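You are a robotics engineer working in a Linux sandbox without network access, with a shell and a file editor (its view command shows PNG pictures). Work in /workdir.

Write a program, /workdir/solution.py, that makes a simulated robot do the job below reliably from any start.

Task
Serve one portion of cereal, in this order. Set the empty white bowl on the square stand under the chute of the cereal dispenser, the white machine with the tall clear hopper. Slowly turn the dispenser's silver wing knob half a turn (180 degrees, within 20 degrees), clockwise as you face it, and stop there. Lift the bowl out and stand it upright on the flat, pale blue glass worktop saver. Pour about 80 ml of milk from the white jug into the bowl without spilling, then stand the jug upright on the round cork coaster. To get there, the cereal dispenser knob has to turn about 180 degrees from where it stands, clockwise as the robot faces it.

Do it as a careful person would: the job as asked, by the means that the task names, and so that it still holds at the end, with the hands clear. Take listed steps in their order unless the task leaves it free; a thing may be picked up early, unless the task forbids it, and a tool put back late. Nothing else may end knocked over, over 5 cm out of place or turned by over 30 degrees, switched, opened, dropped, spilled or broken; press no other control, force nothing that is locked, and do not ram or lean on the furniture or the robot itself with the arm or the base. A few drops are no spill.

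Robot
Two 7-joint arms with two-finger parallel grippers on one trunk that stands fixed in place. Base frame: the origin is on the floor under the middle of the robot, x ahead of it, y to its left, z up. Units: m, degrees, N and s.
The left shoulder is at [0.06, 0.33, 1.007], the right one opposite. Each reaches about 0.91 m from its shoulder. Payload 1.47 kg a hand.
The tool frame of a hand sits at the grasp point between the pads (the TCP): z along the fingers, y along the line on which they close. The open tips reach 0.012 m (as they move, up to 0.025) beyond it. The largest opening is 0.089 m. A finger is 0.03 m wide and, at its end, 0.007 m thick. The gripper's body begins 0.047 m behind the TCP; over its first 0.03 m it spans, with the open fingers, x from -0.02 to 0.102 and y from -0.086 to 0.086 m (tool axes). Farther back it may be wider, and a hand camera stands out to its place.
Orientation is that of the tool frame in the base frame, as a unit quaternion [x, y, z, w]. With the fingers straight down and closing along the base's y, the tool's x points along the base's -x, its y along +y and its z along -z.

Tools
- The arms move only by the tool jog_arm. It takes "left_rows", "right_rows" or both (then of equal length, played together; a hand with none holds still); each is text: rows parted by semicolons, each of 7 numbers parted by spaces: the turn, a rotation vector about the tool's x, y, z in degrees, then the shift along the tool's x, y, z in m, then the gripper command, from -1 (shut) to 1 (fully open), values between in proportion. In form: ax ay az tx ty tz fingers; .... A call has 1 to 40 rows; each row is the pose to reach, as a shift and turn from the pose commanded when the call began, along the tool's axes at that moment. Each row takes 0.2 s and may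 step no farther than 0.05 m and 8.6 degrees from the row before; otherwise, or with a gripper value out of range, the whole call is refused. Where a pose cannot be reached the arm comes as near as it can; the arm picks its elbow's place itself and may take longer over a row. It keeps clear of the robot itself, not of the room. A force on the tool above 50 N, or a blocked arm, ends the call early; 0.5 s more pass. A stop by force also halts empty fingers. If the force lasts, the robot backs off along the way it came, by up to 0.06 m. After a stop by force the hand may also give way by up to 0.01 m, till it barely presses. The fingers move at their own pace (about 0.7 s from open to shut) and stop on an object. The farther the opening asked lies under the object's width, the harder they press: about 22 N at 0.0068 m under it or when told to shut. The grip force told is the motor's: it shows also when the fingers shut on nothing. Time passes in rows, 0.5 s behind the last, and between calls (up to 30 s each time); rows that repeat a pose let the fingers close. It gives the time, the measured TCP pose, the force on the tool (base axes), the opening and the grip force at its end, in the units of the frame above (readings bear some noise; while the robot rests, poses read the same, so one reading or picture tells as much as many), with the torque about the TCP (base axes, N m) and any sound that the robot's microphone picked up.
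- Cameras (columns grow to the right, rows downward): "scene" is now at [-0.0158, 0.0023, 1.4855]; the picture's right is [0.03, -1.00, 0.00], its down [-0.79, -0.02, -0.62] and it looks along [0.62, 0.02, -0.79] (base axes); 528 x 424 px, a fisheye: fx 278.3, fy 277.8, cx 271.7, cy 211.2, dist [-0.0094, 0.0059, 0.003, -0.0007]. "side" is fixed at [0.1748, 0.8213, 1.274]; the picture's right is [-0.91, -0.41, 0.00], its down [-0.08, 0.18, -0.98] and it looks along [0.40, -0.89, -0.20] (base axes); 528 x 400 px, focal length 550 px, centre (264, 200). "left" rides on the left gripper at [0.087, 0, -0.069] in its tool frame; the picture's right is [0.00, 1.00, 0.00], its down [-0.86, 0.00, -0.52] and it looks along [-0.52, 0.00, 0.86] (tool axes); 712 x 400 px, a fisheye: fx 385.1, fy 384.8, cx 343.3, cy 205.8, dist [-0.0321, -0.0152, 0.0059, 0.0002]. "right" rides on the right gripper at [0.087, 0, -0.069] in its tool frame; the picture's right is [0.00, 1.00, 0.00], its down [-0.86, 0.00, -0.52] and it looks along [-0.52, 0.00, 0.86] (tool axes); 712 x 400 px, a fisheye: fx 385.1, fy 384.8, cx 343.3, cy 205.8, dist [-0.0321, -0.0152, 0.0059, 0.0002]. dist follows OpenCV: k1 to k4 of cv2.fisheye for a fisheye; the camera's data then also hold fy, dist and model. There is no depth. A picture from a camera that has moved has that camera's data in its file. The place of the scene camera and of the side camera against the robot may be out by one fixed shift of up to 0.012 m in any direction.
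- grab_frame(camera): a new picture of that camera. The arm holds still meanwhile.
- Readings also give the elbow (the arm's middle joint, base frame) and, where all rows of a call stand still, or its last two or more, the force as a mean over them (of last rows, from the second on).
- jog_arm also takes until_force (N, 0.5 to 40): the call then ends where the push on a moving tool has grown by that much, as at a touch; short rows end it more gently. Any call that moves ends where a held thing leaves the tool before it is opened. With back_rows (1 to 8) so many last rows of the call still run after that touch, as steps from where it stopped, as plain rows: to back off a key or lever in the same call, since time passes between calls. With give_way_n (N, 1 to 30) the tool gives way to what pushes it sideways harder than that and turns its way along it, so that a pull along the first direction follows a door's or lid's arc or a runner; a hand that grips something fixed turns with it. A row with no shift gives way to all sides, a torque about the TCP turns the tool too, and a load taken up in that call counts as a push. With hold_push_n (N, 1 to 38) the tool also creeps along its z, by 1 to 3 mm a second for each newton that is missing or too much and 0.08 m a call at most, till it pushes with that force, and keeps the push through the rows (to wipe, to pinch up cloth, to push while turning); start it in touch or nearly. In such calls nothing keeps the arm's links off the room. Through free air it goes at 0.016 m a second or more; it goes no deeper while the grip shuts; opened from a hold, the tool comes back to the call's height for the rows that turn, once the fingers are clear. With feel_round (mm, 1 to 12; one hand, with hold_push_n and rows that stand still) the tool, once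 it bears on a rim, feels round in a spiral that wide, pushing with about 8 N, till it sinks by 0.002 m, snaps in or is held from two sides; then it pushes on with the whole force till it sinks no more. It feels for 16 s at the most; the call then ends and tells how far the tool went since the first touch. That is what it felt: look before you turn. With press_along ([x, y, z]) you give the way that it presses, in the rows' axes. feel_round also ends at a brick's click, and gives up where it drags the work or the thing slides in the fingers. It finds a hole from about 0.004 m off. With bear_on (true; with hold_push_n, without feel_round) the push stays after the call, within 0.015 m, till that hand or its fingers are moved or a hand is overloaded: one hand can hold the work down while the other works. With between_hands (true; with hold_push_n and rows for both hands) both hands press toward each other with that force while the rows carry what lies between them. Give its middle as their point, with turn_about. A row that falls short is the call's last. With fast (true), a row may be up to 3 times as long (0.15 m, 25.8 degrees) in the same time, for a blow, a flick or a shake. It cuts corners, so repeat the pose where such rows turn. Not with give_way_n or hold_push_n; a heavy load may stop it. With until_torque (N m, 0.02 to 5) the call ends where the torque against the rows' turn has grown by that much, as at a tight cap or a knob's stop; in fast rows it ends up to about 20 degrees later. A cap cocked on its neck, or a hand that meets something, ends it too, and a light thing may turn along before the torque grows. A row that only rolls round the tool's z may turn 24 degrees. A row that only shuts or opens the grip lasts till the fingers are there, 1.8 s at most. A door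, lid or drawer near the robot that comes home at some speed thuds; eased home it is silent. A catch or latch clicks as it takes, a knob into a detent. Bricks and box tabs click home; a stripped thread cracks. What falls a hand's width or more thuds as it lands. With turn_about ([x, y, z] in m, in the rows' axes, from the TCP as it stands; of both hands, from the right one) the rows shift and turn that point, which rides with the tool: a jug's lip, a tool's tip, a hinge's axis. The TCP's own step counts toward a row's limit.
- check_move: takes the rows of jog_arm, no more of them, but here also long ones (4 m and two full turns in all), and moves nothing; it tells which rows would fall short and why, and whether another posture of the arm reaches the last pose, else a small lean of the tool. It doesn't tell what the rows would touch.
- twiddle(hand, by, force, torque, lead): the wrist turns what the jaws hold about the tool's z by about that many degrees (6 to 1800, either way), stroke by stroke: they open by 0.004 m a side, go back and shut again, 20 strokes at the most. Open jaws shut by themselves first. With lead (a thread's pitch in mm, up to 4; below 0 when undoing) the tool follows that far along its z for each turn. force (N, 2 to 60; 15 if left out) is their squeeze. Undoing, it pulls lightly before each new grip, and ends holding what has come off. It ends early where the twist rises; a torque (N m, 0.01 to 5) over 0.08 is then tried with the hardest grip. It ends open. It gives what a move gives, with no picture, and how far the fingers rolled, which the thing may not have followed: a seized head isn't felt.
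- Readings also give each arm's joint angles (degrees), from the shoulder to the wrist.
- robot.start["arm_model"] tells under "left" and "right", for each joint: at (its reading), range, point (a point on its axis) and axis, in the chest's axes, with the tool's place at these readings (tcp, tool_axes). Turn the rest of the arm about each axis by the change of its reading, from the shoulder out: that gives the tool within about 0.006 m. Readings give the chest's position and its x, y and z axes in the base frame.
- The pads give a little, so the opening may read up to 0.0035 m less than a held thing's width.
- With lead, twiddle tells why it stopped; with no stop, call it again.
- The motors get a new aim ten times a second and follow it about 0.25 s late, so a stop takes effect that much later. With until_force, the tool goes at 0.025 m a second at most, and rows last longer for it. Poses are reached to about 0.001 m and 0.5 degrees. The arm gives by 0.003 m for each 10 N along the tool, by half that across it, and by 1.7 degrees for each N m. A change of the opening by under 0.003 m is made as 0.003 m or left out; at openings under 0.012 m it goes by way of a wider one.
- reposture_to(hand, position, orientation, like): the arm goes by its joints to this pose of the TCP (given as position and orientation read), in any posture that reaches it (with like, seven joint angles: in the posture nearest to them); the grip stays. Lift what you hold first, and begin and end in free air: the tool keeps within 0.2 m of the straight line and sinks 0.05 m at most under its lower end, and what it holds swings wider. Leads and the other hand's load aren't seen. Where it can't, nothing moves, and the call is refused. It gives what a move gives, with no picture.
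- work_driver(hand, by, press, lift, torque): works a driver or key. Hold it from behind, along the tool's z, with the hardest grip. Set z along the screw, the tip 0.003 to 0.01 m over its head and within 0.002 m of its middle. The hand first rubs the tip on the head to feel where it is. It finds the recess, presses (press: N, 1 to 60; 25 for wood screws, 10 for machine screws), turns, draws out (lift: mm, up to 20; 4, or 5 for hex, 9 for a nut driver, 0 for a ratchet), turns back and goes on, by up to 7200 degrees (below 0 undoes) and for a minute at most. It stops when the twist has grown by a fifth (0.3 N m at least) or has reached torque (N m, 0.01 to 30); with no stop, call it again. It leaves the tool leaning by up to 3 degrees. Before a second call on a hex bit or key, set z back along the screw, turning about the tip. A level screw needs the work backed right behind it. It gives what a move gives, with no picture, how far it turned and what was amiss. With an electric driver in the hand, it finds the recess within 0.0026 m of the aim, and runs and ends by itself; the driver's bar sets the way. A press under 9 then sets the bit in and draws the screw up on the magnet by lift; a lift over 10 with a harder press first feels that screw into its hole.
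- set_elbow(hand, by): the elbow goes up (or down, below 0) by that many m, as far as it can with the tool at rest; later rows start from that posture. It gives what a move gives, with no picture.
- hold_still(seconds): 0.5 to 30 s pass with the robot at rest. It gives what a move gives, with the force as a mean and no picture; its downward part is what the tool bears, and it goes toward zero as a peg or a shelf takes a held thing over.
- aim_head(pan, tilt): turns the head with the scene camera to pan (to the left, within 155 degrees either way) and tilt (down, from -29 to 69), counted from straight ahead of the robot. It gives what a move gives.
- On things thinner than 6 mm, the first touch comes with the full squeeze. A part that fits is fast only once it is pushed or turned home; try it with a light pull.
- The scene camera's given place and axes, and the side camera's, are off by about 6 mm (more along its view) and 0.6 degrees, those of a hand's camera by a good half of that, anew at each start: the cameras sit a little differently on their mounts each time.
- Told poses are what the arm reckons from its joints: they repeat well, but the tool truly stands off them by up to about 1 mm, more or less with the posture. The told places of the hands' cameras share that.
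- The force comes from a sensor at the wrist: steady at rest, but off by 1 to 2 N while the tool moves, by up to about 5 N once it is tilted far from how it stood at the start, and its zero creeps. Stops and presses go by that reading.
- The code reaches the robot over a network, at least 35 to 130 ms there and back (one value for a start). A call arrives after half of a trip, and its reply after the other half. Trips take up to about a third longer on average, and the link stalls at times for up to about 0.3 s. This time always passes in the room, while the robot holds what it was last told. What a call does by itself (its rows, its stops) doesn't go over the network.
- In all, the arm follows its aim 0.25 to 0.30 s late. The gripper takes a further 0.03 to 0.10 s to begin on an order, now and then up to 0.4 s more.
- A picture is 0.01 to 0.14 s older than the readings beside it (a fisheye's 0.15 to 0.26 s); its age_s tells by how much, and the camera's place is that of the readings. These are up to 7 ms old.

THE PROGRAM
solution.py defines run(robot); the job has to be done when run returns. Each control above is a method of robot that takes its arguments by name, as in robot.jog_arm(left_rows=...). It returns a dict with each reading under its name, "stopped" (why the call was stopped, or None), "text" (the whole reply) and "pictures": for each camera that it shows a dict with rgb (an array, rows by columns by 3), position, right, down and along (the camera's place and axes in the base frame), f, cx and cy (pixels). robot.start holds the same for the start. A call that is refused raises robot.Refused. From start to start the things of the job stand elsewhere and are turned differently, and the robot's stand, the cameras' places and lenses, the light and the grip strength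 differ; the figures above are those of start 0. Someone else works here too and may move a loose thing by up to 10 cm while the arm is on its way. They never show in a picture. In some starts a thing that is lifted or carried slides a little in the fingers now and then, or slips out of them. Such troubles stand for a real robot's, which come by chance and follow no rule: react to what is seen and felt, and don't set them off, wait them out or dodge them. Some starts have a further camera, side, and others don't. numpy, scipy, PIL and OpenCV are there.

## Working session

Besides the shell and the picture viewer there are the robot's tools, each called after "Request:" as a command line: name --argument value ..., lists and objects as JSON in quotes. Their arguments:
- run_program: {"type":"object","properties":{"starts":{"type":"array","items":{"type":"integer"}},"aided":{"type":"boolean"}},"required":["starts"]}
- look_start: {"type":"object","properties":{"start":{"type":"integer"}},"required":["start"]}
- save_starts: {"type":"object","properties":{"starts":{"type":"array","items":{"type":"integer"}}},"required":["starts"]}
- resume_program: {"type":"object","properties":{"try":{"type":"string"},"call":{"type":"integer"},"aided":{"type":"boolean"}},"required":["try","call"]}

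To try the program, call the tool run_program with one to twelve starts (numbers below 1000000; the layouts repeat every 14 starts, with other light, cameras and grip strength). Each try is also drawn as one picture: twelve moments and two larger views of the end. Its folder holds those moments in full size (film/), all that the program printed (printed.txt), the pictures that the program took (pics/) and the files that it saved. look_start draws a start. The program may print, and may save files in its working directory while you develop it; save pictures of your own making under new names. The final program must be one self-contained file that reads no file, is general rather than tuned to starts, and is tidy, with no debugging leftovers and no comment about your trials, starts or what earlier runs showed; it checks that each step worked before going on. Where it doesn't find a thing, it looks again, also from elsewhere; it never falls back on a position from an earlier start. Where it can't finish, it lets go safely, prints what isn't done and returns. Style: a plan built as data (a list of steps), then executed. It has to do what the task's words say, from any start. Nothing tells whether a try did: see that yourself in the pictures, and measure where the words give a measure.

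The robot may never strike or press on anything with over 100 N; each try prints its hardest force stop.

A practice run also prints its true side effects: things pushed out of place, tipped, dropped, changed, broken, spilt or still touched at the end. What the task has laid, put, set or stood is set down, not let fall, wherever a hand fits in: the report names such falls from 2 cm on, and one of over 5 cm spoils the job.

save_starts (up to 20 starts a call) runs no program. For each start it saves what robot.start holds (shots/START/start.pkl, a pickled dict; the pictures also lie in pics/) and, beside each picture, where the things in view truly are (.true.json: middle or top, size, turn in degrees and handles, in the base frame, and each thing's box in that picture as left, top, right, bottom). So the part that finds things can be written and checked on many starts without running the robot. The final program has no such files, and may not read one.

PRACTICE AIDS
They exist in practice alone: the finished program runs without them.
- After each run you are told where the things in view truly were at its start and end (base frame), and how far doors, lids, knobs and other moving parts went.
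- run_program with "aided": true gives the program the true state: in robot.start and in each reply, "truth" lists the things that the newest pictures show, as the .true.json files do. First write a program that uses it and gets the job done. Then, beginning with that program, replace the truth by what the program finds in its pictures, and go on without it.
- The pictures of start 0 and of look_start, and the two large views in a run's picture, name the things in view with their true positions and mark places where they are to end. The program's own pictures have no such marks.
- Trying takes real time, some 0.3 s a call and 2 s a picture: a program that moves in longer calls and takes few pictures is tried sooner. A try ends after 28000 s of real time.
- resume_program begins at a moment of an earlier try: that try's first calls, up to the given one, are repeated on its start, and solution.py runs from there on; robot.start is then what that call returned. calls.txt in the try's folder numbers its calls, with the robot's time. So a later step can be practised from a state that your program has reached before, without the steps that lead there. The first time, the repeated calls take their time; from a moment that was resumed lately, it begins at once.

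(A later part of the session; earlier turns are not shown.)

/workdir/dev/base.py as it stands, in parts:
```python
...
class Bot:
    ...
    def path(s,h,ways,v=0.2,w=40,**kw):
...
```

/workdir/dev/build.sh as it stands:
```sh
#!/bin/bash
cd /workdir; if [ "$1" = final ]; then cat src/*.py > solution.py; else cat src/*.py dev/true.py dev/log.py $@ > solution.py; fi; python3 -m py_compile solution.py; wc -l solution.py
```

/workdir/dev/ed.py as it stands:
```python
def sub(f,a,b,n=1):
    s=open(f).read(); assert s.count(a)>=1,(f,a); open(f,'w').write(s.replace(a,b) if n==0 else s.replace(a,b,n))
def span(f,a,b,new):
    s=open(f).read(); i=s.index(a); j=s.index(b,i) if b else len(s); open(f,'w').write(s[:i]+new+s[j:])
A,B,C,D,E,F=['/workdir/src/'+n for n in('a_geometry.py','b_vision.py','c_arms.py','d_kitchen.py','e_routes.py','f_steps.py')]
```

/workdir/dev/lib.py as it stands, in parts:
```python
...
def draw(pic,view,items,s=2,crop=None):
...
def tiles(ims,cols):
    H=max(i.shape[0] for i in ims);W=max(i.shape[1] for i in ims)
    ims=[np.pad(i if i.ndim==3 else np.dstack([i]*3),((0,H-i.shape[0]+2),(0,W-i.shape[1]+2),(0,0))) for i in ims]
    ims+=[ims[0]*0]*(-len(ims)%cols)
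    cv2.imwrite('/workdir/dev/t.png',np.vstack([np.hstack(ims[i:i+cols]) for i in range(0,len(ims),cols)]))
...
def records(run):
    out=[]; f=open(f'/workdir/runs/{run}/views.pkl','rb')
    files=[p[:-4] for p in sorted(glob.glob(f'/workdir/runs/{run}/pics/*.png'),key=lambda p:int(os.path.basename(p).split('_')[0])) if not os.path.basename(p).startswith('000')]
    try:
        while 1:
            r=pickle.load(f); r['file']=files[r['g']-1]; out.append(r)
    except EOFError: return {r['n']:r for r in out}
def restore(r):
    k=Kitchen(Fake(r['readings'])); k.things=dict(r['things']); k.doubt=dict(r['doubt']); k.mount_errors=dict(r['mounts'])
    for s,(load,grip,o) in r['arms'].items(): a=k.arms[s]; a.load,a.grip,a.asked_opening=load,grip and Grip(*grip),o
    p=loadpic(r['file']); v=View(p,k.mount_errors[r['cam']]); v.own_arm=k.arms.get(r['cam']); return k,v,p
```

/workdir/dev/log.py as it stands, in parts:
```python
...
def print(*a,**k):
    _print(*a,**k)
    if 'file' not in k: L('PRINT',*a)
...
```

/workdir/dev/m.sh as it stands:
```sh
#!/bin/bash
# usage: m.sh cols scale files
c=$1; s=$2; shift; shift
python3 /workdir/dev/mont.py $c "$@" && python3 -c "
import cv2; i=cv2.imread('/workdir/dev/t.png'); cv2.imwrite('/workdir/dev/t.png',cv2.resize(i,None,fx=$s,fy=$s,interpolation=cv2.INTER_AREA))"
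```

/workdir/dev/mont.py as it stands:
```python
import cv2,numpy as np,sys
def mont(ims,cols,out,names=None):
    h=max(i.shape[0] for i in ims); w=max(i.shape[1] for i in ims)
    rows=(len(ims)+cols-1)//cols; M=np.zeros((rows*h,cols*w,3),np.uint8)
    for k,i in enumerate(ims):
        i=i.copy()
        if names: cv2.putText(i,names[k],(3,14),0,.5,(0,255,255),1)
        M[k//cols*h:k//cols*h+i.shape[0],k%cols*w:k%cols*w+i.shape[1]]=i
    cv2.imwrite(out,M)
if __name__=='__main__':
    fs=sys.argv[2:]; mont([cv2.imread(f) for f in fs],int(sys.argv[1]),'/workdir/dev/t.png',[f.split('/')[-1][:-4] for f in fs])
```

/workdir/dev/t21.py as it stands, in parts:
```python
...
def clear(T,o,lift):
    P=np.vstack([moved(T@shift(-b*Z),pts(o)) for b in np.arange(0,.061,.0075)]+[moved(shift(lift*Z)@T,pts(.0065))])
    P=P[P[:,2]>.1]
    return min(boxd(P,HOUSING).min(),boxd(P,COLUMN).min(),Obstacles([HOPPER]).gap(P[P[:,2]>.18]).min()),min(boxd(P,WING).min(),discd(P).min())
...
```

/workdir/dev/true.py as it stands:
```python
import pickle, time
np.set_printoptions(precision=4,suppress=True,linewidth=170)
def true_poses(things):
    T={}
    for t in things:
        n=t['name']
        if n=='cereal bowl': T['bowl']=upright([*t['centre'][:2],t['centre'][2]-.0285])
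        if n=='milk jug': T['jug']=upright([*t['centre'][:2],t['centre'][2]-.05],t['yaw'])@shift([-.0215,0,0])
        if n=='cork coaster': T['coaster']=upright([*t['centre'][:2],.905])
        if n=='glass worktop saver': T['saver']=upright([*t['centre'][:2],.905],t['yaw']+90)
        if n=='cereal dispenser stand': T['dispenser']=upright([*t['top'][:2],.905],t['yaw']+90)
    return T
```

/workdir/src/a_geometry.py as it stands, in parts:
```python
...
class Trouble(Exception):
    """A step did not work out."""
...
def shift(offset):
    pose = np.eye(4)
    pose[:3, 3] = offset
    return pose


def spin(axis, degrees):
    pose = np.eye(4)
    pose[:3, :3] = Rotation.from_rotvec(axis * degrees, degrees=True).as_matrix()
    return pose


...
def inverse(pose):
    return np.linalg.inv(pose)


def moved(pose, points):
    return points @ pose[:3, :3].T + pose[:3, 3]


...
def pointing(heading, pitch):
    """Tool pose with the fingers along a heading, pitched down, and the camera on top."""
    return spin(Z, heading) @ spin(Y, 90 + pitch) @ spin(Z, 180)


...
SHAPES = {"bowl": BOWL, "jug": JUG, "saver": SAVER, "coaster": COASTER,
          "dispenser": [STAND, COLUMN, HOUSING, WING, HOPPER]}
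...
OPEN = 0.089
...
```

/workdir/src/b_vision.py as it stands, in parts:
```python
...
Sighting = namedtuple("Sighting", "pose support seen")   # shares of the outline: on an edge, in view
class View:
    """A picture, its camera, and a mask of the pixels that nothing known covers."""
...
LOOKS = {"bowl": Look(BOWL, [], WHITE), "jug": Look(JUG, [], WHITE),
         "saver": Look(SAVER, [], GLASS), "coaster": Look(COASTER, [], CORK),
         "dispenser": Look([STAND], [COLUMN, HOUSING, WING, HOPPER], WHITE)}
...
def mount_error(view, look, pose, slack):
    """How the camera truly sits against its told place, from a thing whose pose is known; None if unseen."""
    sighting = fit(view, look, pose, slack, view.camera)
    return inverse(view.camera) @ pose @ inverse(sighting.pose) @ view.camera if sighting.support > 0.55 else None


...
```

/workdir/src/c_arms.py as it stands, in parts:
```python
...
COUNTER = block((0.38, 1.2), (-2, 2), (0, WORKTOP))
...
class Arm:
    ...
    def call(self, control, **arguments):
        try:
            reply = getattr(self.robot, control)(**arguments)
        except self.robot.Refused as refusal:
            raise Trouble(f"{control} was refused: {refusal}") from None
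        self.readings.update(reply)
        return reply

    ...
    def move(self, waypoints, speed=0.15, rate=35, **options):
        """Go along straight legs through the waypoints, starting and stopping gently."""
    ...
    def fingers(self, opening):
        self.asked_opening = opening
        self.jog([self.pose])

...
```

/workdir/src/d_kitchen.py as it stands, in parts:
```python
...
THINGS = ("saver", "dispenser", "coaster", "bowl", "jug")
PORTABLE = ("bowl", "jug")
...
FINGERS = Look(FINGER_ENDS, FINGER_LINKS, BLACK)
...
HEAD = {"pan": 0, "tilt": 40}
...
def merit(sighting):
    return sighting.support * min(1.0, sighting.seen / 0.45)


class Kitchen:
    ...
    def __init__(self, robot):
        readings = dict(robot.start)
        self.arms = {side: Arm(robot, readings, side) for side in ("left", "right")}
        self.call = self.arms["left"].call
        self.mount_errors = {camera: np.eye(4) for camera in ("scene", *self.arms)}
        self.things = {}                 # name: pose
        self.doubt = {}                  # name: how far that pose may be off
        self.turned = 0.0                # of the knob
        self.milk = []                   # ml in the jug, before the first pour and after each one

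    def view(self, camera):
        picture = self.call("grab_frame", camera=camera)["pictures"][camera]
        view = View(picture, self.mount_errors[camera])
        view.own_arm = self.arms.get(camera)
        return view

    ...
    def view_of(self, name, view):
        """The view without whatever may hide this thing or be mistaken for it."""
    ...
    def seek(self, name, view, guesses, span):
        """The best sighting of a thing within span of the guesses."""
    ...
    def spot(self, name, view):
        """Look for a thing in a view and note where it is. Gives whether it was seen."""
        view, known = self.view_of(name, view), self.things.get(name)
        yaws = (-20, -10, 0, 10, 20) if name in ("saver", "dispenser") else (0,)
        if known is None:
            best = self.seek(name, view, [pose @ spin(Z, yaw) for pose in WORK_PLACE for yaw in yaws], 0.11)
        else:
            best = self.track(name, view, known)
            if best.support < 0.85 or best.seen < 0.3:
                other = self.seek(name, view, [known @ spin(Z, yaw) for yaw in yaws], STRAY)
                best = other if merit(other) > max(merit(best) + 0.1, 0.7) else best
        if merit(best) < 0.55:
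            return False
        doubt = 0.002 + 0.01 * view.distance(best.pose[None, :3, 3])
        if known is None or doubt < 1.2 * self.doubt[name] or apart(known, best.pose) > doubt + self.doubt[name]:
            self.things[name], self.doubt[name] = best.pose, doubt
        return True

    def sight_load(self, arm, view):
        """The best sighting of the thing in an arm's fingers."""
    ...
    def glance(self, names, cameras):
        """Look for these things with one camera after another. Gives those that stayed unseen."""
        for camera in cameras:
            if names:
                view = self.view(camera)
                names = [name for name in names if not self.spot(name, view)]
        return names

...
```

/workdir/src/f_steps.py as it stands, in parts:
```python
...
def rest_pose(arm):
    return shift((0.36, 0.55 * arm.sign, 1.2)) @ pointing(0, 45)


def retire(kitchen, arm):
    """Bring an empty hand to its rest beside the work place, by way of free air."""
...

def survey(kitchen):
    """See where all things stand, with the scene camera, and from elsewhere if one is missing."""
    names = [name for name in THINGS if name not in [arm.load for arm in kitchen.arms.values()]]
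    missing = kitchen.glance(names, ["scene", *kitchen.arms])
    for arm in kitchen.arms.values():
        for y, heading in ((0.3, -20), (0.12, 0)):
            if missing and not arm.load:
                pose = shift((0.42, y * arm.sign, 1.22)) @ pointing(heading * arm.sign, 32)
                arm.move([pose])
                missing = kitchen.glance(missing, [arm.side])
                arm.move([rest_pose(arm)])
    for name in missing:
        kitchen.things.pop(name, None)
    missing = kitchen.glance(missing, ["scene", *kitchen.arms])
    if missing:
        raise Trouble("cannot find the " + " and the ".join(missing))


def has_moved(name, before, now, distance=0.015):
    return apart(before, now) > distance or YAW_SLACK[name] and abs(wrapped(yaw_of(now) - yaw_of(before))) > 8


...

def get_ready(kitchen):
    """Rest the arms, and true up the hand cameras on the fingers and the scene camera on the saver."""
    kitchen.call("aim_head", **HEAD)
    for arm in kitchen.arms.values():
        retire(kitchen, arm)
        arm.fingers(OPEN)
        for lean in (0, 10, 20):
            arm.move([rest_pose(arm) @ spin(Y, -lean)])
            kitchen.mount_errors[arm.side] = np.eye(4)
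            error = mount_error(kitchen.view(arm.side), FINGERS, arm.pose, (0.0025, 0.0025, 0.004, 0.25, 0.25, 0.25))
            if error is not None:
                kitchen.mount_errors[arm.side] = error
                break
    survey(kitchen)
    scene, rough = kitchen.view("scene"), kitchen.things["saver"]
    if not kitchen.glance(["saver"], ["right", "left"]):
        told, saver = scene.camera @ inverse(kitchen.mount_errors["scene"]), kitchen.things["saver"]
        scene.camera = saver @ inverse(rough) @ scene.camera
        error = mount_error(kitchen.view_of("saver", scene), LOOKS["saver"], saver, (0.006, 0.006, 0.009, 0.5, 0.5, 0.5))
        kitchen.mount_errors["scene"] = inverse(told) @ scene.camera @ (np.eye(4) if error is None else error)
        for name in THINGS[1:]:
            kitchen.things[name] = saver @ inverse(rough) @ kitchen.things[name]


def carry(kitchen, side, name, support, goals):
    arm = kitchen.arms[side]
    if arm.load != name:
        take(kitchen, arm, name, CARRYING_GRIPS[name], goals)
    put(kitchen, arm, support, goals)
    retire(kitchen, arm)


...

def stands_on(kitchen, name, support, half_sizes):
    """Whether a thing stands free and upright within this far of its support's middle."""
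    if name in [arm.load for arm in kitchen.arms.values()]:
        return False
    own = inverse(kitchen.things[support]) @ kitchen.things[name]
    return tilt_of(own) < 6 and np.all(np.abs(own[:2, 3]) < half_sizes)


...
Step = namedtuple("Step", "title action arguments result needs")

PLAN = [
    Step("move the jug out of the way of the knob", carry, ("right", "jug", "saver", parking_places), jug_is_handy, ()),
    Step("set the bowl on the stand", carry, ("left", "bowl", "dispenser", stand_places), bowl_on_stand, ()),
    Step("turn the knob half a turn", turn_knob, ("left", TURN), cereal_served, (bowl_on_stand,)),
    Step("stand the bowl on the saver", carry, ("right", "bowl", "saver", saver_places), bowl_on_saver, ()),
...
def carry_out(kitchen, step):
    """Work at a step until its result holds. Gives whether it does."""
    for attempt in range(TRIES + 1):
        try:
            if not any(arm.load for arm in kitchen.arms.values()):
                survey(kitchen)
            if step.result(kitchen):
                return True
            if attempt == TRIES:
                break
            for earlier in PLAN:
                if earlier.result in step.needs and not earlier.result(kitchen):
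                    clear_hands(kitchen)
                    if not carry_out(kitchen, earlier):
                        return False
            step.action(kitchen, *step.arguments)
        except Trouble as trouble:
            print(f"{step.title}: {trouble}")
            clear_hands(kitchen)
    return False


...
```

```bash
cd /workdir/dev && cat > /tmp/e.py <<'E'
from ed import *
span(F,'def get_ready(kitchen):','def carry(kitchen','''def true_up_hands(kitchen):
    """Rest the arms, and see on the open fingers how each hand's camera sits."""
    for arm in kitchen.arms.values():
        retire(kitchen, arm)
        arm.fingers(OPEN)
        for lean in (0, 10, 20):
            if arm.side not in kitchen.mount_errors:
                arm.move([rest_pose(arm) @ spin(Y, -lean)])
                error = mount_error(kitchen.view(arm.side), FINGERS, arm.pose, (0.0025, 0.0025, 0.004, 0.25, 0.25, 0.25))
                if error is not None:
                    kitchen.mount_errors[arm.side] = error


def true_up_head(kitchen):
    """See how the scene camera sits, on the saver, whose place a hand's camera tells more exactly."""
    kitchen.call("aim_head", **HEAD)
    kitchen.things.clear()
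    kitchen.glance(["saver"], ["scene"])
    find(kitchen, ["saver"], ["right", "left"])
    saver, scene = kitchen.things["saver"], kitchen.view_of("saver", kitchen.view("scene"))
    told = scene.camera
    scene.camera = saver @ inverse(kitchen.seek("saver", scene, [saver], 0.06).pose) @ told
    error = mount_error(scene, LOOKS["saver"], saver, (0.006, 0.006, 0.009, 0.5, 0.5, 0.5))
    if error is None:
        raise Trouble("the scene camera does not show the saver")
    kitchen.mount_errors["scene"] = inverse(told) @ scene.camera @ error


''')
span(F,'def survey(kitchen):','def has_moved','''def find(kitchen, names, cameras):
    """See where these things stand; look from elsewhere, and then afresh, for those that are missing."""
    missing = kitchen.glance(names, cameras)
    for arm in kitchen.arms.values():
        for y, heading in ((0.3, -20), (0.12, 0)):
            if missing and not arm.load:
                pose = shift((0.42, y * arm.sign, 1.22)) @ pointing(heading * arm.sign, 32)
                arm.move([pose])
                missing = kitchen.glance(missing, [arm.side])
                arm.move([rest_pose(arm)])
    for name in missing:
        kitchen.things.pop(name, None)
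    missing = kitchen.glance(missing, cameras)
    if missing:
        raise Trouble("cannot find the " + " and the ".join(missing))


def survey(kitchen):
    find(kitchen, [name for name in THINGS if name not in kitchen.loads()], ["scene", *kitchen.arms])


''')
sub(D,'''        self.mount_errors = {camera: np.eye(4) for camera in ("scene", *self.arms)}
''','''        self.mount_errors = {}           # camera: how it sits against its told place
''')
sub(D,'''    def view(self, camera):''','''    def loads(self):
        return [arm.load for arm in self.arms.values() if arm.load]

    def view(self, camera):''')
sub(D,'View(picture, self.mount_errors[camera])','View(picture, self.mount_errors.get(camera, np.eye(4)))')
sub(D,'if merit(best) < 0.55:','if merit(best) < (0.7 if known is None else 0.55):')
sub(F,'''    if name in [arm.load for arm in kitchen.arms.values()]:''','''    if name in kitchen.loads():''')
sub(F,'''            if not any(arm.load for arm in kitchen.arms.values()):
                survey(kitchen)''','''            if "scene" in kitchen.mount_errors and not kitchen.loads():
                survey(kitchen)''')
sub(F,'''def stands_on(''','''def hands_trued(kitchen):
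    return all(side in kitchen.mount_errors for side in kitchen.arms)


def head_trued(kitchen):
    return "scene" in kitchen.mount_errors


def stands_on(''')
sub(F,'''PLAN = [
''','''PLAN = [
    Step("true up the hand cameras", true_up_hands, (), hands_trued, ()),
    Step("true up the scene camera", true_up_head, (), head_trued, ()),
''')
sub(F,'''    get_ready(kitchen)
''','')
sub(F,'if "scene" in kitchen.mount_errors and not','if head_trued(kitchen) and not')
sub('/workdir/dev/lib.py',"k.mount_errors[r['cam']]","k.mount_errors.get(r['cam'],np.eye(4))")
E
python3 /tmp/e.py || (cp /tmp/e.py ./e_tmp.py && python3 e_tmp.py; rm e_tmp.py)
cd /workdir; grep -n "spot\|MOUNT" runs/010_start8/log.txt | head -30
```

```text
5:[6] MOUNT [ 0.6 -1.3  3.6] 0.94
10:[12] MOUNT [-2.   3.  -2.1] 0.91
11:[12]  #12 scene spot saver False sup0.94 seen0.87 n11  
12:[12]  #12 scene spot dispenser True sup0.62 seen1.00 n8 err(-256,-274,0,-0d) [0.449, -0.204, 0.905]
13:[12]  #12 scene spot coaster True sup0.91 seen0.45 n8 err(18,5,0) [0.518, -0.165, 0.905]
14:[12]  #12 scene spot bowl True sup0.97 seen1.00 n8 err(20,19,0) [0.571, 0.346, 0.905]
15:[12]  #12 scene spot jug True sup0.94 seen1.00 n20 err(17,9,0,-3d) [0.502, 0.037, 0.905]
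16:[12]  #13 left spot saver True sup0.76 seen0.44 n8 err(2,-2,0,-0d) [0.712, -0.282, 0.905]
17:[12]  #15 right spot saver True sup0.99 seen0.47 n1 err(0,-0,-1,-0d) [0.71, -0.28, 0.904]
18:[12] MOUNT [4.3 4.1 4.2] 0.96
19:[12]  #16 scene spot saver True sup0.98 seen0.57 n2 err(0,-0,-1,-0d) [0.71, -0.28, 0.904]
20:[12]  #16 scene spot dispenser True sup0.57 seen0.87 n9 err(-272,-273,-1,-0d) [0.433, -0.203, 0.904]
21:[12]  #16 scene spot coaster True sup0.93 seen0.57 n9 err(-0,0,-1) [0.5, -0.17, 0.904]
22:[12]  #16 scene spot bowl True sup0.97 seen1.00 n1 err(0,1,-0) [0.551, 0.328, 0.904]
23:[12]  #16 scene spot jug True sup0.94 seen1.00 n1 err(0,-1,-1,0d) [0.485, 0.027, 0.904]
25:[12]  #17 scene spot saver True sup0.96 seen0.59 n1 err(0,-0,-1,-0d) [0.71, -0.28, 0.904]
26:[12]  #17 scene spot dispenser True sup0.57 seen0.85 n9 err(-273,-273,-1,-0d) [0.432, -0.203, 0.904]
27:[12]  #17 scene spot coaster True sup0.93 seen0.57 n1 err(-0,0,-1) [0.5, -0.17, 0.904]
28:[12]  #17 scene spot bowl True sup0.97 seen1.00 n1 err(-0,0,-0) [0.551, 0.327, 0.904]
29:[12]  #17 scene spot jug True sup0.93 seen1.00 n1 err(-0,-1,-1,-1d) [0.484, 0.027, 0.904]
31:[12]  #18 scene spot saver True sup0.96 seen0.59 n1 err(0,-0,-1,-0d) [0.71, -0.28, 0.904]
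32:[12]  #18 scene spot dispenser False sup0.52 seen0.85 n9 err(-273,-273,-1,-0d) [0.432, -0.203, 0.904]
33:[12]  #18 scene spot coaster True sup0.93 seen0.57 n1 err(-0,0,-1) [0.5, -0.17, 0.904]
34:[12]  #18 scene spot bowl True sup0.97 seen1.00 n1 err(-0,0,-0) [0.551, 0.327, 0.904]
35:[12]  #18 scene spot jug True sup0.93 seen1.00 n1 err(-0,-1,-1,-1d) [0.484, 0.027, 0.904]
36:[12]  #19 left spot dispenser True sup0.87 seen0.55 n9 err(-381,-148,-1,-1d) [0.324, -0.078, 0.904]
38:[12]  #20 scene spot saver True sup0.97 seen0.45 n1 err(0,-0,-1,-0d) [0.71, -0.28, 0.904]
39:[12]  #20 scene spot dispenser False sup0.67 seen0.89 n9 err(-381,-148,-1,-1d) [0.324, -0.078, 0.904]
40:[12]  #20 scene spot coaster False sup0.52 seen0.65 n9 err(-0,0,-1) [0.5, -0.17, 0.904]
41:[12]  #20 scene spot bowl True sup0.97 seen1.00 n1 err(-0,0,-0) [0.551, 0.327, 0.904]Traceback (most recent call last):
  File "/tmp/e.py", line 1, in <module>
    from ed import *
ModuleNotFoundError: No module named 'ed'
```

```bash
cd /workdir && cat > dev/x.sh <<'E'
#!/bin/bash
# run an edit script from stdin with ed helpers
cd /workdir/dev && python3 -c "from ed import *
import sys
exec(sys.stdin.read())"
E
chmod +x dev/x.sh; grep -n "def true_up_head" src/f_steps.py; dev/x.sh <<'E'
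sub(D,'''        best = max(sightings, key=merit)
        if name in PORTABLE and 0.3''','''        best = max(sightings, key=lambda sighting: merit(sighting) * on_counter(name, sighting.pose))
        if not on_counter(name, best.pose):
            return Sighting(best.pose, 0.0, 0.0)
        if name in PORTABLE and 0.3''')
sub(D,'''class Kitchen:''','''def on_counter(name, pose):
    return moved(pose, SHAPES[name][0])[:, 0].min() > COUNTER[:, 0].min() - 0.02


class Kitchen:''')
E
dev/build.sh; dev/m.sh 2 0.8 runs/010_start8/pics/$(ls runs/010_start8/pics | grep left.png | sed -n 3p) runs/010_start8/pics/$(ls runs/010_start8/pics | grep right.png | sed -n 3p)
```

```text
187:def true_up_head(kitchen):
1577 solution.py
```

View /workdir/dev/t.png

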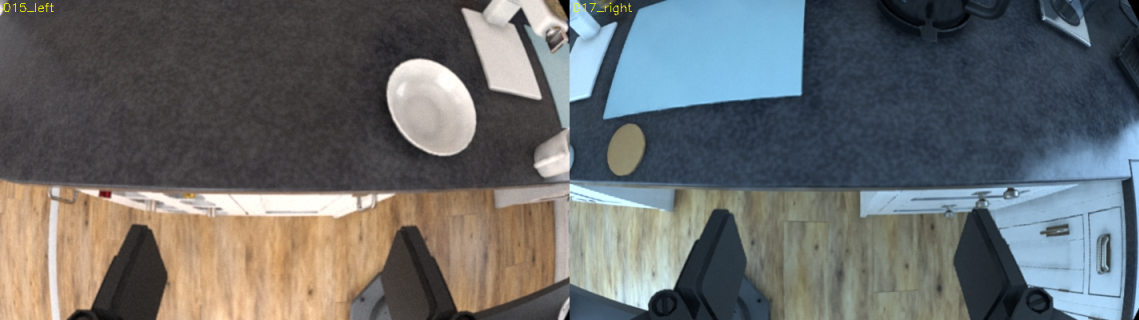

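Request:
run_program --starts '[8]' --aided true

```text
start 8: the program ran to its end; ended at 260 s after 146 calls; force stops 0; side effects: cork coaster was pushed out of place; picture: runs/011_start8/film.png
truly, at the start (base frame, m): cereal bowl middle [0.551, 0.327, 0.933], turned 8.0 degrees; cereal dispenser stand top [0.705, 0.07, 0.916], turned -90.0 degrees; cereal dispenser knob middle [0.662, 0.07, 1.064], turned to 0.0 degrees (shut 0.0, open 360.0); glass worktop saver middle [0.71, -0.28, 0.907], turned -88.0 degrees; milk jug middle [0.48, 0.049, 0.955], turned 103.0 degrees; cork coaster middle [0.5, -0.17, 0.908], turned -90.0 degrees
truly, at the end (base frame, m): cereal bowl middle [0.694, -0.26, 0.938], turned -35.0 degrees; cereal dispenser stand top [0.705, 0.071, 0.916], turned -90.0 degrees; cereal dispenser knob middle [0.661, 0.071, 1.064], turned to 179.9 degrees (shut 0.0, open 360.0); glass worktop saver middle [0.71, -0.28, 0.907], turned -88.0 degrees; milk jug middle [0.493, -0.207, 0.961], turned 45.0 degrees; cork coaster middle [0.48, -0.223, 0.908], turned -108.0 degrees; kettle switch middle [0.671, -0.68, 0.943], turned to 0.0 degrees (shut 0.0, open 14.0)
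truly, parts that move: cereal dispenser knob turns from 0 (shut) to 360 (open) degrees: 0 at the start, 0 to 179.9 on the way, 179.9 at the end; kettle switch turns from 0 (shut) to 14 (open) degrees: 0 at the start, 0 to 0 on the way, 0 at the end; kettle lid turns from 0 (shut) to 82 (open) degrees: -0 at the start, -0 to -0 on the way, -0 at the end; swing bin flap turns from -65 (shut) to 65 (open) degrees: 0 at the start, 0 to 0 on the way, 0 at the end
set the bowl on the stand: cannot see how the bowl sits in the fingers
done: knob turned by 180 degrees, 78 ml of milk poured
```

```bash
cd /workdir && grep -n "coaster\|PRINT\|hold\|STEP\|WAY" runs/011_start8/log.txt | cut -c1-170 | head -90
```

```text
11:[10] STEP true up the hand cameras True
17:[12]  #15 scene spot coaster True sup0.96 seen1.00 n8 err(-2,1,0) [0.498, -0.169, 0.905]
20:[12] STEP true up the scene camera True
23:[12]  #16 scene spot coaster True sup0.96 seen1.00 n1 err(-2,1,0) [0.498, -0.169, 0.905]
26:[12] WAY right jug c7 g0.0 eNone (60,70,up)>(-53,70,up) yaw-11 q[30, -8, 4, 109, 10, 61, -29]
37:[42]  #25 right hold jug 0.74/0.55 best 0.74 n13 err(-1,0,-2,1d) tilt 0.4 true 1 grip [1.0, -1.0, 79.0]
41:[42]  #26 scene spot coaster True sup0.93 seen0.57 n1 err(-3,1,0) [0.497, -0.169, 0.905]
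43:[42] WAY right jug c6 g0.0 eNone (62,70,up)>(-54,70,up) yaw-11 q[31, 3, 7, 114, 11, 45, -30]
45:[52]  #28 right hold jug 0.14/0.53 best 0.85 n13 err(-16,26,19,-6d) tilt 38.3 true 39 grip [-1.0, 2.0, 99.0]
48:[59]  #30 right hold jug 0.76/0.43 best 0.76 n1 err(-1,0,-2,0d) tilt 0.1 true 0 grip [-1.0, 2.0, 102.0]
58:[73]  #38 scene spot coaster True sup0.96 seen1.00 n9 err(-3,1,0) [0.477, -0.222, 0.905]
61:[73] STEP move the jug out of the way of the knob True
64:[73]  #39 scene spot coaster True sup0.96 seen1.00 n1 err(-3,1,0) [0.477, -0.222, 0.905]
67:[73] WAY left bowl c25 g0.0 eNone (-56,35,up)>(-56,35,up) yaw55 q[-1, 0, -37, 114, 57, 79, -79]
78:[87]  #48 left hold bowl 0.99/0.48 best 0.99 n1 err(-0,4,2) tilt 1.1 true 2 grip [68.0, 1.0, 53.0]
82:[87]  #49 scene spot coaster True sup0.96 seen1.00 n1 err(-3,1,0) [0.477, -0.222, 0.905]
84:[87] WAY left bowl c23 g0.0 eNone (-56,35,up)>(-56,34,up) yaw55 q[0, 8, -26, 120, 68, 65, -85]
86:[91]  #51 left hold bowl 0.84/0.32 best 0.84 n1 err(-1,3,1) tilt 1.4 true 1 grip [68.0, -0.0, 55.0]
89:[94] PRINT set the bowl on the stand: cannot see how the bowl sits in the fingers
97:[104]  #59 scene spot coaster True sup0.96 seen1.00 n1 err(-3,1,0) [0.477, -0.222, 0.905]
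100:[104] STEP set the bowl on the stand True
103:[104]  #60 scene spot coaster True sup0.96 seen1.00 n1 err(-3,1,0) [0.477, -0.222, 0.905]
130:[146]  #78 scene spot coaster True sup0.96 seen1.00 n1 err(-3,1,0) [0.477, -0.222, 0.905]
133:[146] STEP turn the knob half a turn True
136:[146]  #79 scene spot coaster True sup0.96 seen1.00 n1 err(-3,1,0) [0.477, -0.222, 0.905]
139:[146] WAY right bowl c35 g0.0 eNone (94,35,up)>(51,35,up) yaw162 q[-8, 30, 24, 79, 46, 71, -131]
151:[164]  #89 right hold bowl 0.94/0.30 best 0.94 n1 err(0,2,-1) tilt 2.3 true 2 grip [69.0, 2.0, 49.0]
155:[164]  #90 scene spot coaster True sup0.96 seen1.00 n1 err(-3,1,0) [0.477, -0.222, 0.905]
157:[164] WAY right bowl c28 g0.0 eNone (95,35,up)>(49,33,up) yaw162 q[1, 37, 26, 82, 46, 57, -133]
159:[170]  #92 right hold bowl 0.86/0.63 best 0.86 n1 err(5,1,-1) tilt 1.7 true 2 grip [71.0, 3.0, 51.0]
163:[175]  #95 right hold bowl 0.86/0.59 best 0.86 n1 err(6,2,-3) tilt 0.6 true 1 grip [71.0, 3.0, 53.0]
173:[187]  #103 scene spot coaster True sup0.96 seen1.00 n1 err(-3,1,0) [0.477, -0.222, 0.905]
176:[187] STEP stand the bowl on the saver True
179:[187]  #104 scene spot coaster True sup0.96 seen1.00 n1 err(-3,1,0) [0.477, -0.222, 0.905]
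182:[187] WAY right jug c22 g0.0 e90 (24,15,up)>(65,15,up) yaw30 q[22, -34, -54, 144, 74, 35, -118]
193:[208]  #113 right hold jug 0.83/0.74 best 0.83 n1 err(-1,0,-1,0d) tilt 0.5 true 0 grip [-4.0, -3.0, 56.0]
195:[208] WAY right jug c18 g0.0 e90 (25,15,up)>(80,15,up) yaw45 q[45, 15, -72, 132, 117, 62, -133]
197:[213]  #116 right hold jug 0.81/0.77 best 0.81 n1 err(-0,1,-1,1d) tilt 0.2 true 0 grip [-4.0, -3.0, 56.0]
199:[214]  #118 right hold jug 0.81/0.77 best 0.81 n1 err(-0,1,-1,1d) tilt 0.2 true 0 grip [-4.0, -3.0, 56.0]
204:[219]  #121 right hold jug 0.78/0.78 best 0.78 n1 err(0,-38,17,0d) tilt 49.7 true 49 grip [-4.0, -3.0, 55.0]
207:[223]  #123 right hold jug 0.76/0.79 best 0.76 n1 err(0,-44,27,-2d) tilt 65.2 true 65 grip [-6.0, -5.0, 55.0]
209:[228]  #126 right hold jug 0.79/0.79 best 0.79 n1 err(-0,-46,32,-1d) tilt 69.2 true 69 grip [-6.0, -5.0, 55.0]
212:[234]  #129 right hold jug 0.80/0.78 best 0.80 n1 err(-0,1,-0,0d) tilt 0.4 true 1 grip [-6.0, -5.0, 55.0]
214:[236]  #131 right hold jug 0.80/0.78 best 0.80 n1 err(-0,1,-0,0d) tilt 0.4 true 1 grip [-6.0, -5.0, 55.0]
217:[236] STEP pour the milk True
218:[236]  #132 right hold jug 0.79/0.78 best 0.79 n1 err(-0,1,-0,0d) tilt 0.4 true 1 grip [-6.0, -5.0, 55.0]
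219:[236]  #132 right spot coaster False sup0.22 seen0.18 n9 err(-3,1,0) [0.477, -0.222, 0.905]
222:[236]  #133 scene spot coaster True sup0.96 seen1.00 n1 err(-3,1,0) [0.477, -0.222, 0.905]
224:[236] WAY right jug c7 g0.0 eNone (40,14,up)>(85,15,up) yaw45 q[26, 32, -58, 114, 113, 82, -126]
226:[240]  #135 right hold jug 0.72/0.80 best 0.72 n13 err(0,1,-0,0d) tilt 0.1 true 0 grip [-6.0, -5.0, 55.0]
227:[240]  #135 right spot coaster False sup0.35 seen0.66 n9 err(-3,1,0) [0.477, -0.222, 0.905]
228:[240]  #136 scene spot coaster True sup0.96 seen1.00 n1 err(-3,1,0) [0.477, -0.222, 0.905]
230:[245]  #138 right hold jug 0.70/0.75 best 0.71 n13 err(0,-0,-0,0d) tilt 1.5 true 1 grip [-6.0, -6.0, 56.0]
240:[260]  #146 scene spot coaster True sup0.93 seen0.61 n1 err(-4,1,0) [0.476, -0.222, 0.905]
243:[260] STEP stand the jug on the coaster True
244:[260] PRINT done: knob turned by 180 degrees, 78 ml of milk poured
```

```bash
cd /workdir && sed -n 26,56p runs/011_start8/log.txt | cut -c1-190; sed -n 84,96p runs/011_start8/log.txt | cut -c1-190; python3 - <<'E'
import sys; sys.path.insert(0,'dev')
from lib import *
R=records('011_start8')
ims=[]
for n in (25,28,30,51,53):
    if n not in R: print(n,'no'); continue
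    k,v,p=restore(R[n]); arm=v.own_arm
    s=k.sight_load(arm,v); print(n,s.support,s.seen)
    ims.append(draw(p,k.view_of(arm.load,v),[(LOOKS[arm.load],s.pose)],s=1))
tiles(ims,2)
E
```

```text
[12] WAY right jug c7 g0.0 eNone (60,70,up)>(-53,70,up) yaw-11 q[30, -8, 4, 109, 10, 61, -29]
[28]    #17 jog r [0.36, -0.55, 1.2] q [-30, -45, -15, 132, 22, 60, -50] F [0.0, 0.0, 0.0] w 0.0889  
[31]    #18 rep r [0.461, -0.012, 1.104] q [30, -8, 5, 109, 10, 61, -29] F [0.0, 0.2, -0.1] w 0.0889  
[31]  #19 right spot jug True sup0.99 seen1.00 n1 err(-0,0,-0,0d) [0.485, 0.028, 0.905]
[31]  #19 right spot dispenser True sup0.96 seen0.55 n1 err(-0,1,0,0d) [0.705, 0.071, 0.905]
[34]    #20 jog r [0.472, 0.008, 1.047] q [31, -3, 6, 114, 11, 52, -30] F [0.0, 0.2, 0.0] w 0.0889  
[34]  #21 right spot jug True sup1.00 seen1.00 n1 err(-0,1,-1,0d) [0.485, 0.029, 0.904]
[34]  #21 right spot dispenser True sup0.97 seen0.55 n1 err(-1,2,1,0d) [0.704, 0.072, 0.906]
[38]    #22 jog r [0.484, 0.03, 0.981] q [31, 4, 7, 117, 11, 42, -31] F [-0.1, -0.1, 0.1] w 0.0889  
[40]    #23 jog r [0.485, 0.029, 0.982] q [31, 4, 7, 116, 11, 42, -31] F [0.5, 0.5, -0.1] w 0.0737  
[42]    #24 jog r [0.485, 0.028, 1.002] q [31, 3, 7, 114, 11, 45, -30] F [0.1, 0.0, -3.2] w 0.0733  
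[42]  #25 right hold jug 0.74/0.55 best 0.74 n13 err(-1,0,-2,1d) tilt 0.4 true 1 grip [1.0, -1.0, 79.0]
[42]  #25 right spot saver False sup0.96 seen0.27 n9 err(0,1,-1,0d) [0.71, -0.279, 0.904]
[42]  #26 scene spot saver False sup0.00 seen0.00 n9 err(0,1,-1,0d) [0.71, -0.279, 0.904]
[42]  #26 scene spot dispenser True sup0.92 seen0.28 n9 err(-1,2,1,0d) [0.704, 0.072, 0.906]
[42]  #26 scene spot coaster True sup0.93 seen0.57 n1 err(-3,1,0) [0.497, -0.169, 0.905]
[42]  #26 scene spot bowl True sup0.97 seen1.00 n1 err(-2,1,1) [0.549, 0.328, 0.905]
[42] WAY right jug c6 g0.0 eNone (62,70,up)>(-54,70,up) yaw-11 q[31, 3, 7, 114, 11, 45, -30]
[52]    #27 jog r [0.596, -0.328, 1.006] q [8, 4, -1, 110, -20, 58, 70] F [-0.1, 0.5, -0.1] w 0.0733  
[52]  #28 right hold jug 0.14/0.53 best 0.85 n13 err(-16,26,19,-6d) tilt 38.3 true 39 grip [-1.0, 2.0, 99.0]
[52]  #28 right spot saver True sup0.99 seen0.25 n9 err(-0,2,-1,0d) [0.71, -0.278, 0.904]
[59]    #29 jog r [0.63, -0.429, 1.024] q [7, 4, -3, 119, -74, 50, 107] F [0.0, 0.0, -3.1] w 0.0733  
[59]  #30 right hold jug 0.76/0.43 best 0.76 n1 err(-1,0,-2,0d) tilt 0.1 true 0 grip [-1.0, 2.0, 102.0]
[61]    #31 jog r [0.63, -0.43, 1.019] q [7, 4, -3, 119, -75, 50, 108] F [0.0, -0.1, -3.1] w 0.0733  
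[62]    #32 jog r [0.63, -0.43, 1.011] q [7, 5, -4, 120, -75, 50, 109] F [0.2, 0.0, -2.6] w 0.0733 stopped in row 4 (right hand): the force on the tool changed by as much as was asked; the  
[63]    #33 jog r [0.63, -0.43, 1.011] q [7, 5, -4, 120, -75, 50, 109] F [-0.1, 0.0, 0.1] w 0.0889  
[66]    #34 jog r [0.597, -0.38, 1.048] q [11, -2, 1, 122, -70, 58, 106] F [0.0, -0.1, 0.0] w 0.0889  
[68]    #35 jog r [0.57, -0.337, 1.079] q [14, -7, 5, 122, -65, 65, 104] F [0.2, -0.2, 0.1] w 0.0889  
[70]    #36 rep r [0.45, -0.49, 1.095] q [-8, -26, -5, 127, -21, 63, 27] F [0.2, 0.0, -0.1] w 0.0889  
[73]    #37 rep r [0.36, -0.55, 1.2] q [-30, -45, -15, 131, 22, 60, -50] F [0.0, 0.3, -0.3] w 0.0889  
[73]  #38 scene spot saver True sup0.99 seen0.88 n1 err(-0,2,-1,0d) [0.71, -0.278, 0.904]
[87] WAY left bowl c23 g0.0 eNone (-56,35,up)>(-56,34,up) yaw55 q[0, 8, -26, 120, 68, 65, -85]
[91]    #50 jog l [0.688, 0.222, 0.984] q [16, 18, -19, 108, 78, 51, -76] F [-0.1, 0.8, -3.7] w 0.0055  
[91]  #51 left hold bowl 0.84/0.32 best 0.84 n1 err(-1,3,1) tilt 1.4 true 1 grip [68.0, -0.0, 55.0]
[91]  #51 left spot dispenser True sup0.95 seen0.48 n1 err(-0,1,2,-0d) [0.705, 0.071, 0.907]
[94]    #52 jog l [0.744, 0.127, 0.986] q [21, 28, -15, 93, 76, 43, -65] F [-0.1, 0.7, -3.8] w 0.0055  
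[94] PRINT set the bowl on the stand: cannot see how the bowl sits in the fingers
[96]    #54 jog l [0.744, 0.126, 0.973] q [20, 29, -14, 93, 78, 43, -67] F [-0.1, 0.8, -2.4] w 0.0055 stopped in row 7 (left hand): the force on the tool changed by as much as was asked; the
[97]    #55 jog l [0.744, 0.126, 0.973] q [20, 29, -14, 93, 78, 43, -67] F [-0.2, 0.6, -1.0] w 0.0229  
[100]    #56 jog l [0.72, 0.161, 1.001] q [19, 22, -16, 99, 75, 46, -67] F [-0.2, 0.7, -1.1] w 0.0229  
[102]    #57 jog l [0.692, 0.2, 1.066] q [17, 13, -18, 102, 68, 50, -61] F [-0.3, 0.6, -1.1] w 0.0229  
[104]    #58 rep l [0.361, 0.55, 1.2] q [-30, -45, -15, 132, 22, 60, -50] F [-0.1, 0.8, -0.6] w 0.0229  
[104]  #59 scene spot saver True sup0.99 seen0.88 n2 err(-0,2,-1,0d) [0.71, -0.278, 0.904]
[104]  #59 scene spot dispenser True sup0.96 seen0.60 n1 err(-0,1,2,-0d) [0.705, 0.071, 0.907]
25 0.7369176745414734 0.5535247921943665
28 0.8491396307945251 0.4679245352745056
30 0.757936954498291 0.4252873659133911
51 0.838951826095581 0.31554779410362244
53 0.9248033761978149 0.09207529574632645
```

View /workdir/dev/t.png

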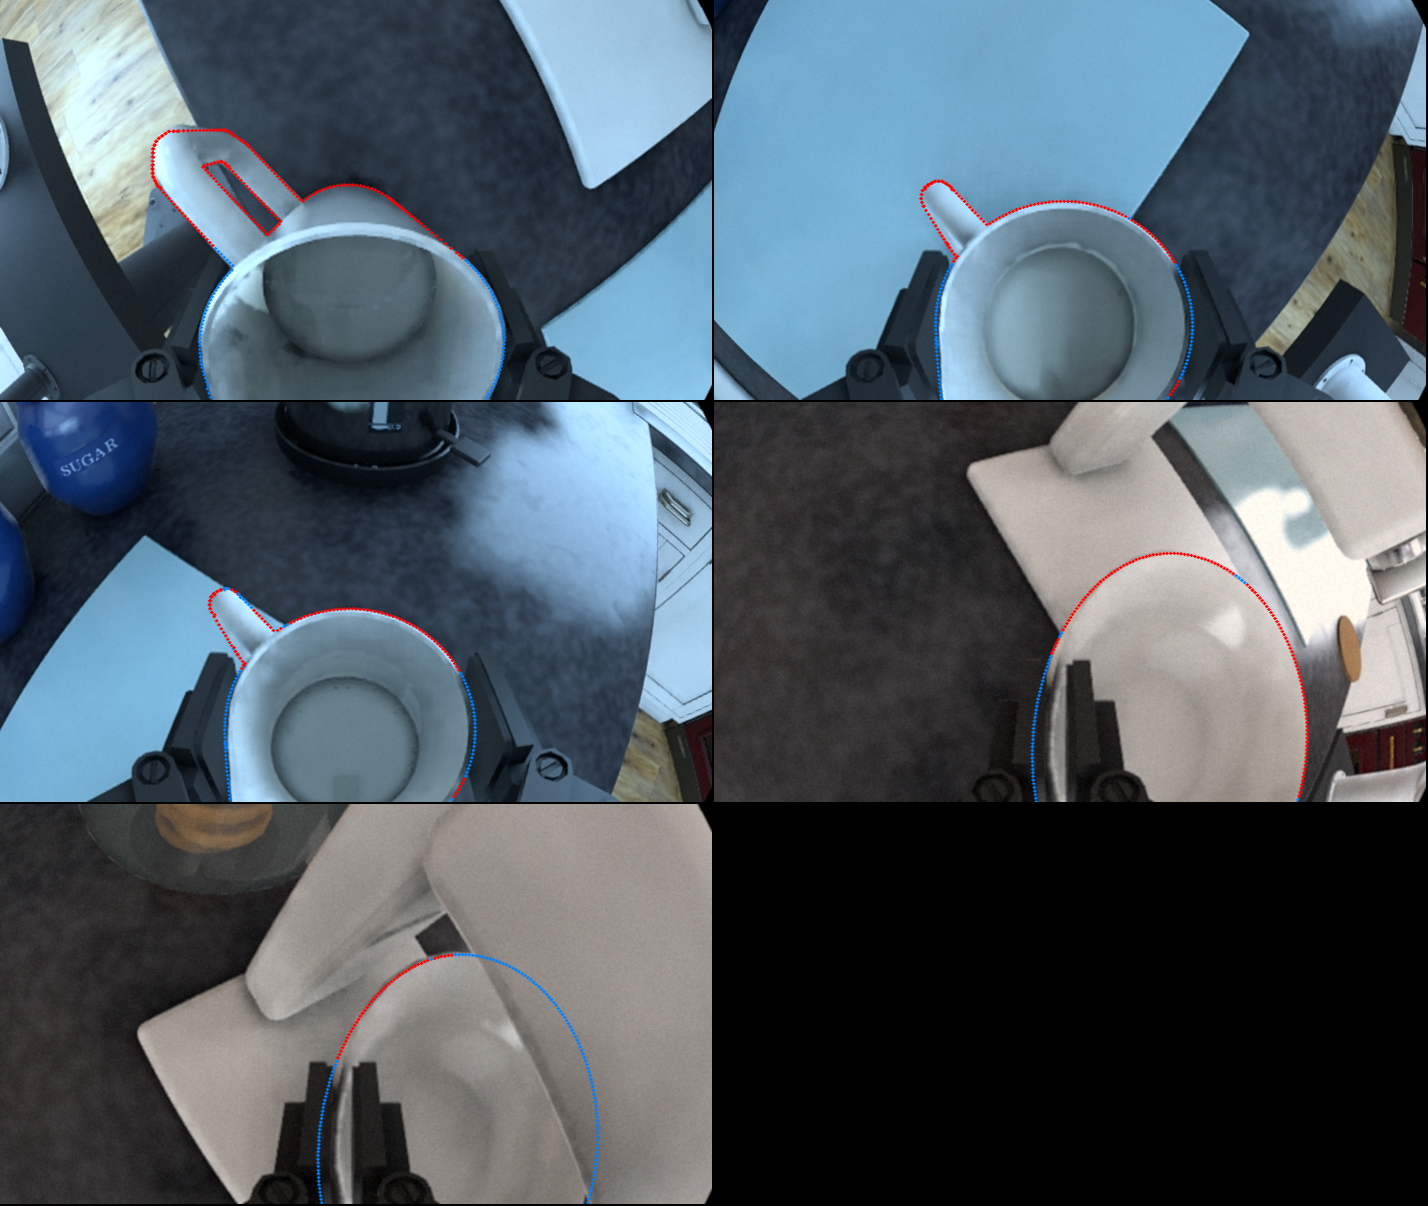

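```bash
cd /workdir && cat dev/e7.py; grep -n "hold jug\|jog r" runs/008_start0/log.txt | tail -32 | cut -c1-170; cat runs/011_start8/calls.txt | sed -n 22,30p | cut -c1-200
```

```text
def run(robot):
    k=Kitchen(robot); k.call("aim_head", **HEAD)
    l,r=k.arms['left'],k.arms['right']
    for arm in (l,r):
        retire(k,arm); arm.fingers(OPEN)
        e=mount_error(k.view(arm.side), FINGERS, arm.pose, (0.0025, 0.0025, 0.004, 0.25, 0.25, 0.25)); k.mount_errors[arm.side]=e
    def go(arm,T):
        q,m=arm.linkage.solve(np.tile(T,(9,1,1)),arm.linkage.seeds(T),30,tidy=.1)
        c=np.where(m<.002,np.abs(q-arm.posture).max(1)-np.minimum(arm.linkage.margin(q),25)*5,1e9); arm.swing(q[c.argmin()],T)
    data=[]
    R=shift((0.36,-0.0,1.08))@pointing(70,10)
    go(r,R)
    M=shift([.087,0,-.069])
    Lp=pointing(-70,56); cam=place_of(R@shift((0.23,0,-0.045))); Lp[:3,3]=cam-Lp[:3,:3]@M[:3,3]
    go(l,Lp)
    def snap():
        pic=k.call('grab_frame',camera='left')['pictures']['left']
        data.append(dict(pic=pic,tool=r.pose,opening=r.opening,err=k.mount_errors['left']))
    for o in (0.089,0.07,0.036,0.023,0.016,0.0):
        r.fingers(o); r.call('hold_still',seconds=.5); snap()
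    r.fingers(0.02)
    for roll in (30,60,90,135,180):
        r.move([R@spin(Z,roll)]); r.call('hold_still',seconds=.5); snap()
    pickle.dump(data,open('data.pkl','wb'))
235:[263]    #152 jog r [0.695, -0.455, 0.984] q [-3, 24, -28, 110, 104, 68, -129] F [0.7, -0.1, 4.0] w 0.0725  
237:[264]  #154 right hold jug ['0.30/0.60', '0.30/0.56'] err(9,3,19,12d) tilt 0.8 true 2 grip [-3.0, -2.0, 56.0]
239:[265]  #156 right hold jug ['0.28/0.61', '0.27/0.58'] err(9,3,19,12d) tilt 0.8 true 2 grip [-3.0, -2.0, 56.0]
242:[265]  #157 right hold jug ['0.27/0.60', '0.27/0.57'] err(9,3,19,12d) tilt 0.8 true 2 grip [-3.0, -2.0, 56.0]
245:[270]    #158 jog r [0.695, -0.455, 0.984] q [-3, 24, -28, 110, 104, 68, -128] F [-1.2, 0.3, 8.5] w 0.0725  
246:[271]  #160 right hold jug ['0.25/0.60', '0.31/0.59'] err(9,4,18,11d) tilt 0.4 true 2 grip [-3.0, -2.0, 56.0]
248:[272]  #162 right hold jug ['0.25/0.60', '0.28/0.57'] err(9,4,18,11d) tilt 0.4 true 2 grip [-3.0, -2.0, 56.0]
252:[276]    #164 jog r [0.695, -0.43, 1.004] q [8, 15, -28, 112, 93, 45, -133] F [0.5, 0.4, -3.2] w 0.072  
253:[278]    #165 jog r [0.695, -0.455, 0.984] q [-3, 24, -27, 110, 104, 68, -129] F [-1.0, 1.5, 3.3] w 0.072  
255:[279]    #166 jog r [0.696, -0.455, 0.984] q [-3, 24, -27, 110, 104, 68, -128] F [1.0, 1.2, 0.2] w 0.072 stopped in row 2 (right hand): the force on the tool changed 
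256:[280]    #167 jog r [0.695, -0.456, 0.984] q [-4, 24, -27, 110, 103, 68, -128] F [0.5, 0.4, 0.3] w 0.0888  
257:[284]    #168 jog r [0.632, -0.5, 1.004] q [-8, 17, -31, 116, 96, 74, -128] F [0.7, 0.4, 0.3] w 0.0888  
258:[286]    #169 jog r [0.585, -0.535, 1.066] q [-11, 8, -35, 117, 87, 77, -121] F [0.6, 0.3, 0.2] w 0.0888  
266:[292]    #172 jog r [0.36, -0.55, 1.2] q [-30, -44, -15, 131, 23, 60, -50] F [0.5, 0.3, 0.0] w 0.0888  
270:[297]    #175 jog r [0.623, -0.501, 0.986] q [14, 24, -57, 119, 103, 83, -129] F [0.4, 0.1, 0.2] w 0.0888  
273:[303]    #177 jog r [0.686, -0.458, 0.964] q [17, 31, -52, 114, 113, 77, -128] F [0.5, 0.3, 0.2] w 0.0888  
274:[305]    #178 jog r [0.686, -0.458, 0.964] q [17, 31, -52, 114, 113, 77, -128] F [0.6, 0.4, 0.3] w 0.0703  
275:[306]    #179 jog r [0.686, -0.458, 0.981] q [18, 29, -53, 113, 111, 76, -126] F [0.7, 0.3, -3.3] w 0.0703  
276:[306]  #180 right hold jug ['0.72/0.60', '0.72/0.60'] err(1,-0,-2,0d) tilt 0.2 true 0 grip [-4.0, -3.0, 56.0]
279:[311]    #181 jog r [0.694, -0.456, 0.981] q [11, 36, -51, 105, 108, 88, -125] F [0.6, 0.3, -3.0] w 0.0703  
280:[312]  #183 right hold jug ['0.70/0.60', '0.71/0.60'] err(1,0,-1,-0d) tilt 0.4 true 1 grip [-4.0, -3.0, 56.0]
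282:[313]  #185 right hold jug ['0.72/0.60', '0.72/0.60'] err(1,0,-1,-0d) tilt 0.4 true 1 grip [-4.0, -3.0, 56.0]
286:[313]  #186 right hold jug ['0.72/0.60', '0.72/0.60'] err(1,0,-1,-0d) tilt 0.3 true 1 grip [-4.0, -3.0, 56.0]
293:[318]    #188 jog r [0.488, -0.336, 0.982] q [22, 11, -58, 129, 73, 98, -140] F [0.5, 0.1, -3.3] w 0.0703  
294:[318]  #189 right hold jug ['0.75/0.61', '0.75/0.61'] err(0,1,-1,-0d) tilt 0.6 true 0 grip [-4.0, -3.0, 56.0]
297:[322]    #191 jog r [0.482, -0.228, 0.982] q [32, -5, -48, 142, 78, 76, -138] F [0.7, 0.1, -3.1] w 0.0703  
298:[322]  #192 right hold jug ['0.83/0.55', '0.84/0.55'] err(1,1,-2,-0d) tilt 0.6 true 1 grip [-4.0, -3.0, 56.0]
299:[323]    #193 jog r [0.482, -0.227, 0.974] q [32, -3, -49, 142, 79, 78, -138] F [0.7, 0.1, -3.2] w 0.0703  
300:[325]    #194 jog r [0.482, -0.227, 0.966] q [32, -2, -48, 142, 80, 77, -140] F [0.5, 0.0, -2.7] w 0.0703 stopped in row 5 (right hand): the force on the tool changed
301:[326]    #195 jog r [0.482, -0.227, 0.966] q [32, -2, -48, 142, 80, 77, -140] F [0.7, 0.3, 0.0] w 0.0888  
302:[329]    #196 jog r [0.458, -0.301, 0.987] q [24, -4, -54, 140, 68, 85, -137] F [0.6, 0.3, 0.2] w 0.0888  
303:[331]    #197 jog r [0.441, -0.357, 1.065] q [19, -14, -56, 132, 58, 90, -125] F [0.8, 0.2, 0.2] w 0.0888  
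22 38.0 s jog_arm
23 39.5 s jog_arm
24 41.5 s jog_arm
25 41.6 s grab_frame
26 44.2 s grab_frame
27 51.5 s jog_arm
28 51.5 s grab_frame
29 59.4 s jog_arm
30 59.5 s grab_frame
```

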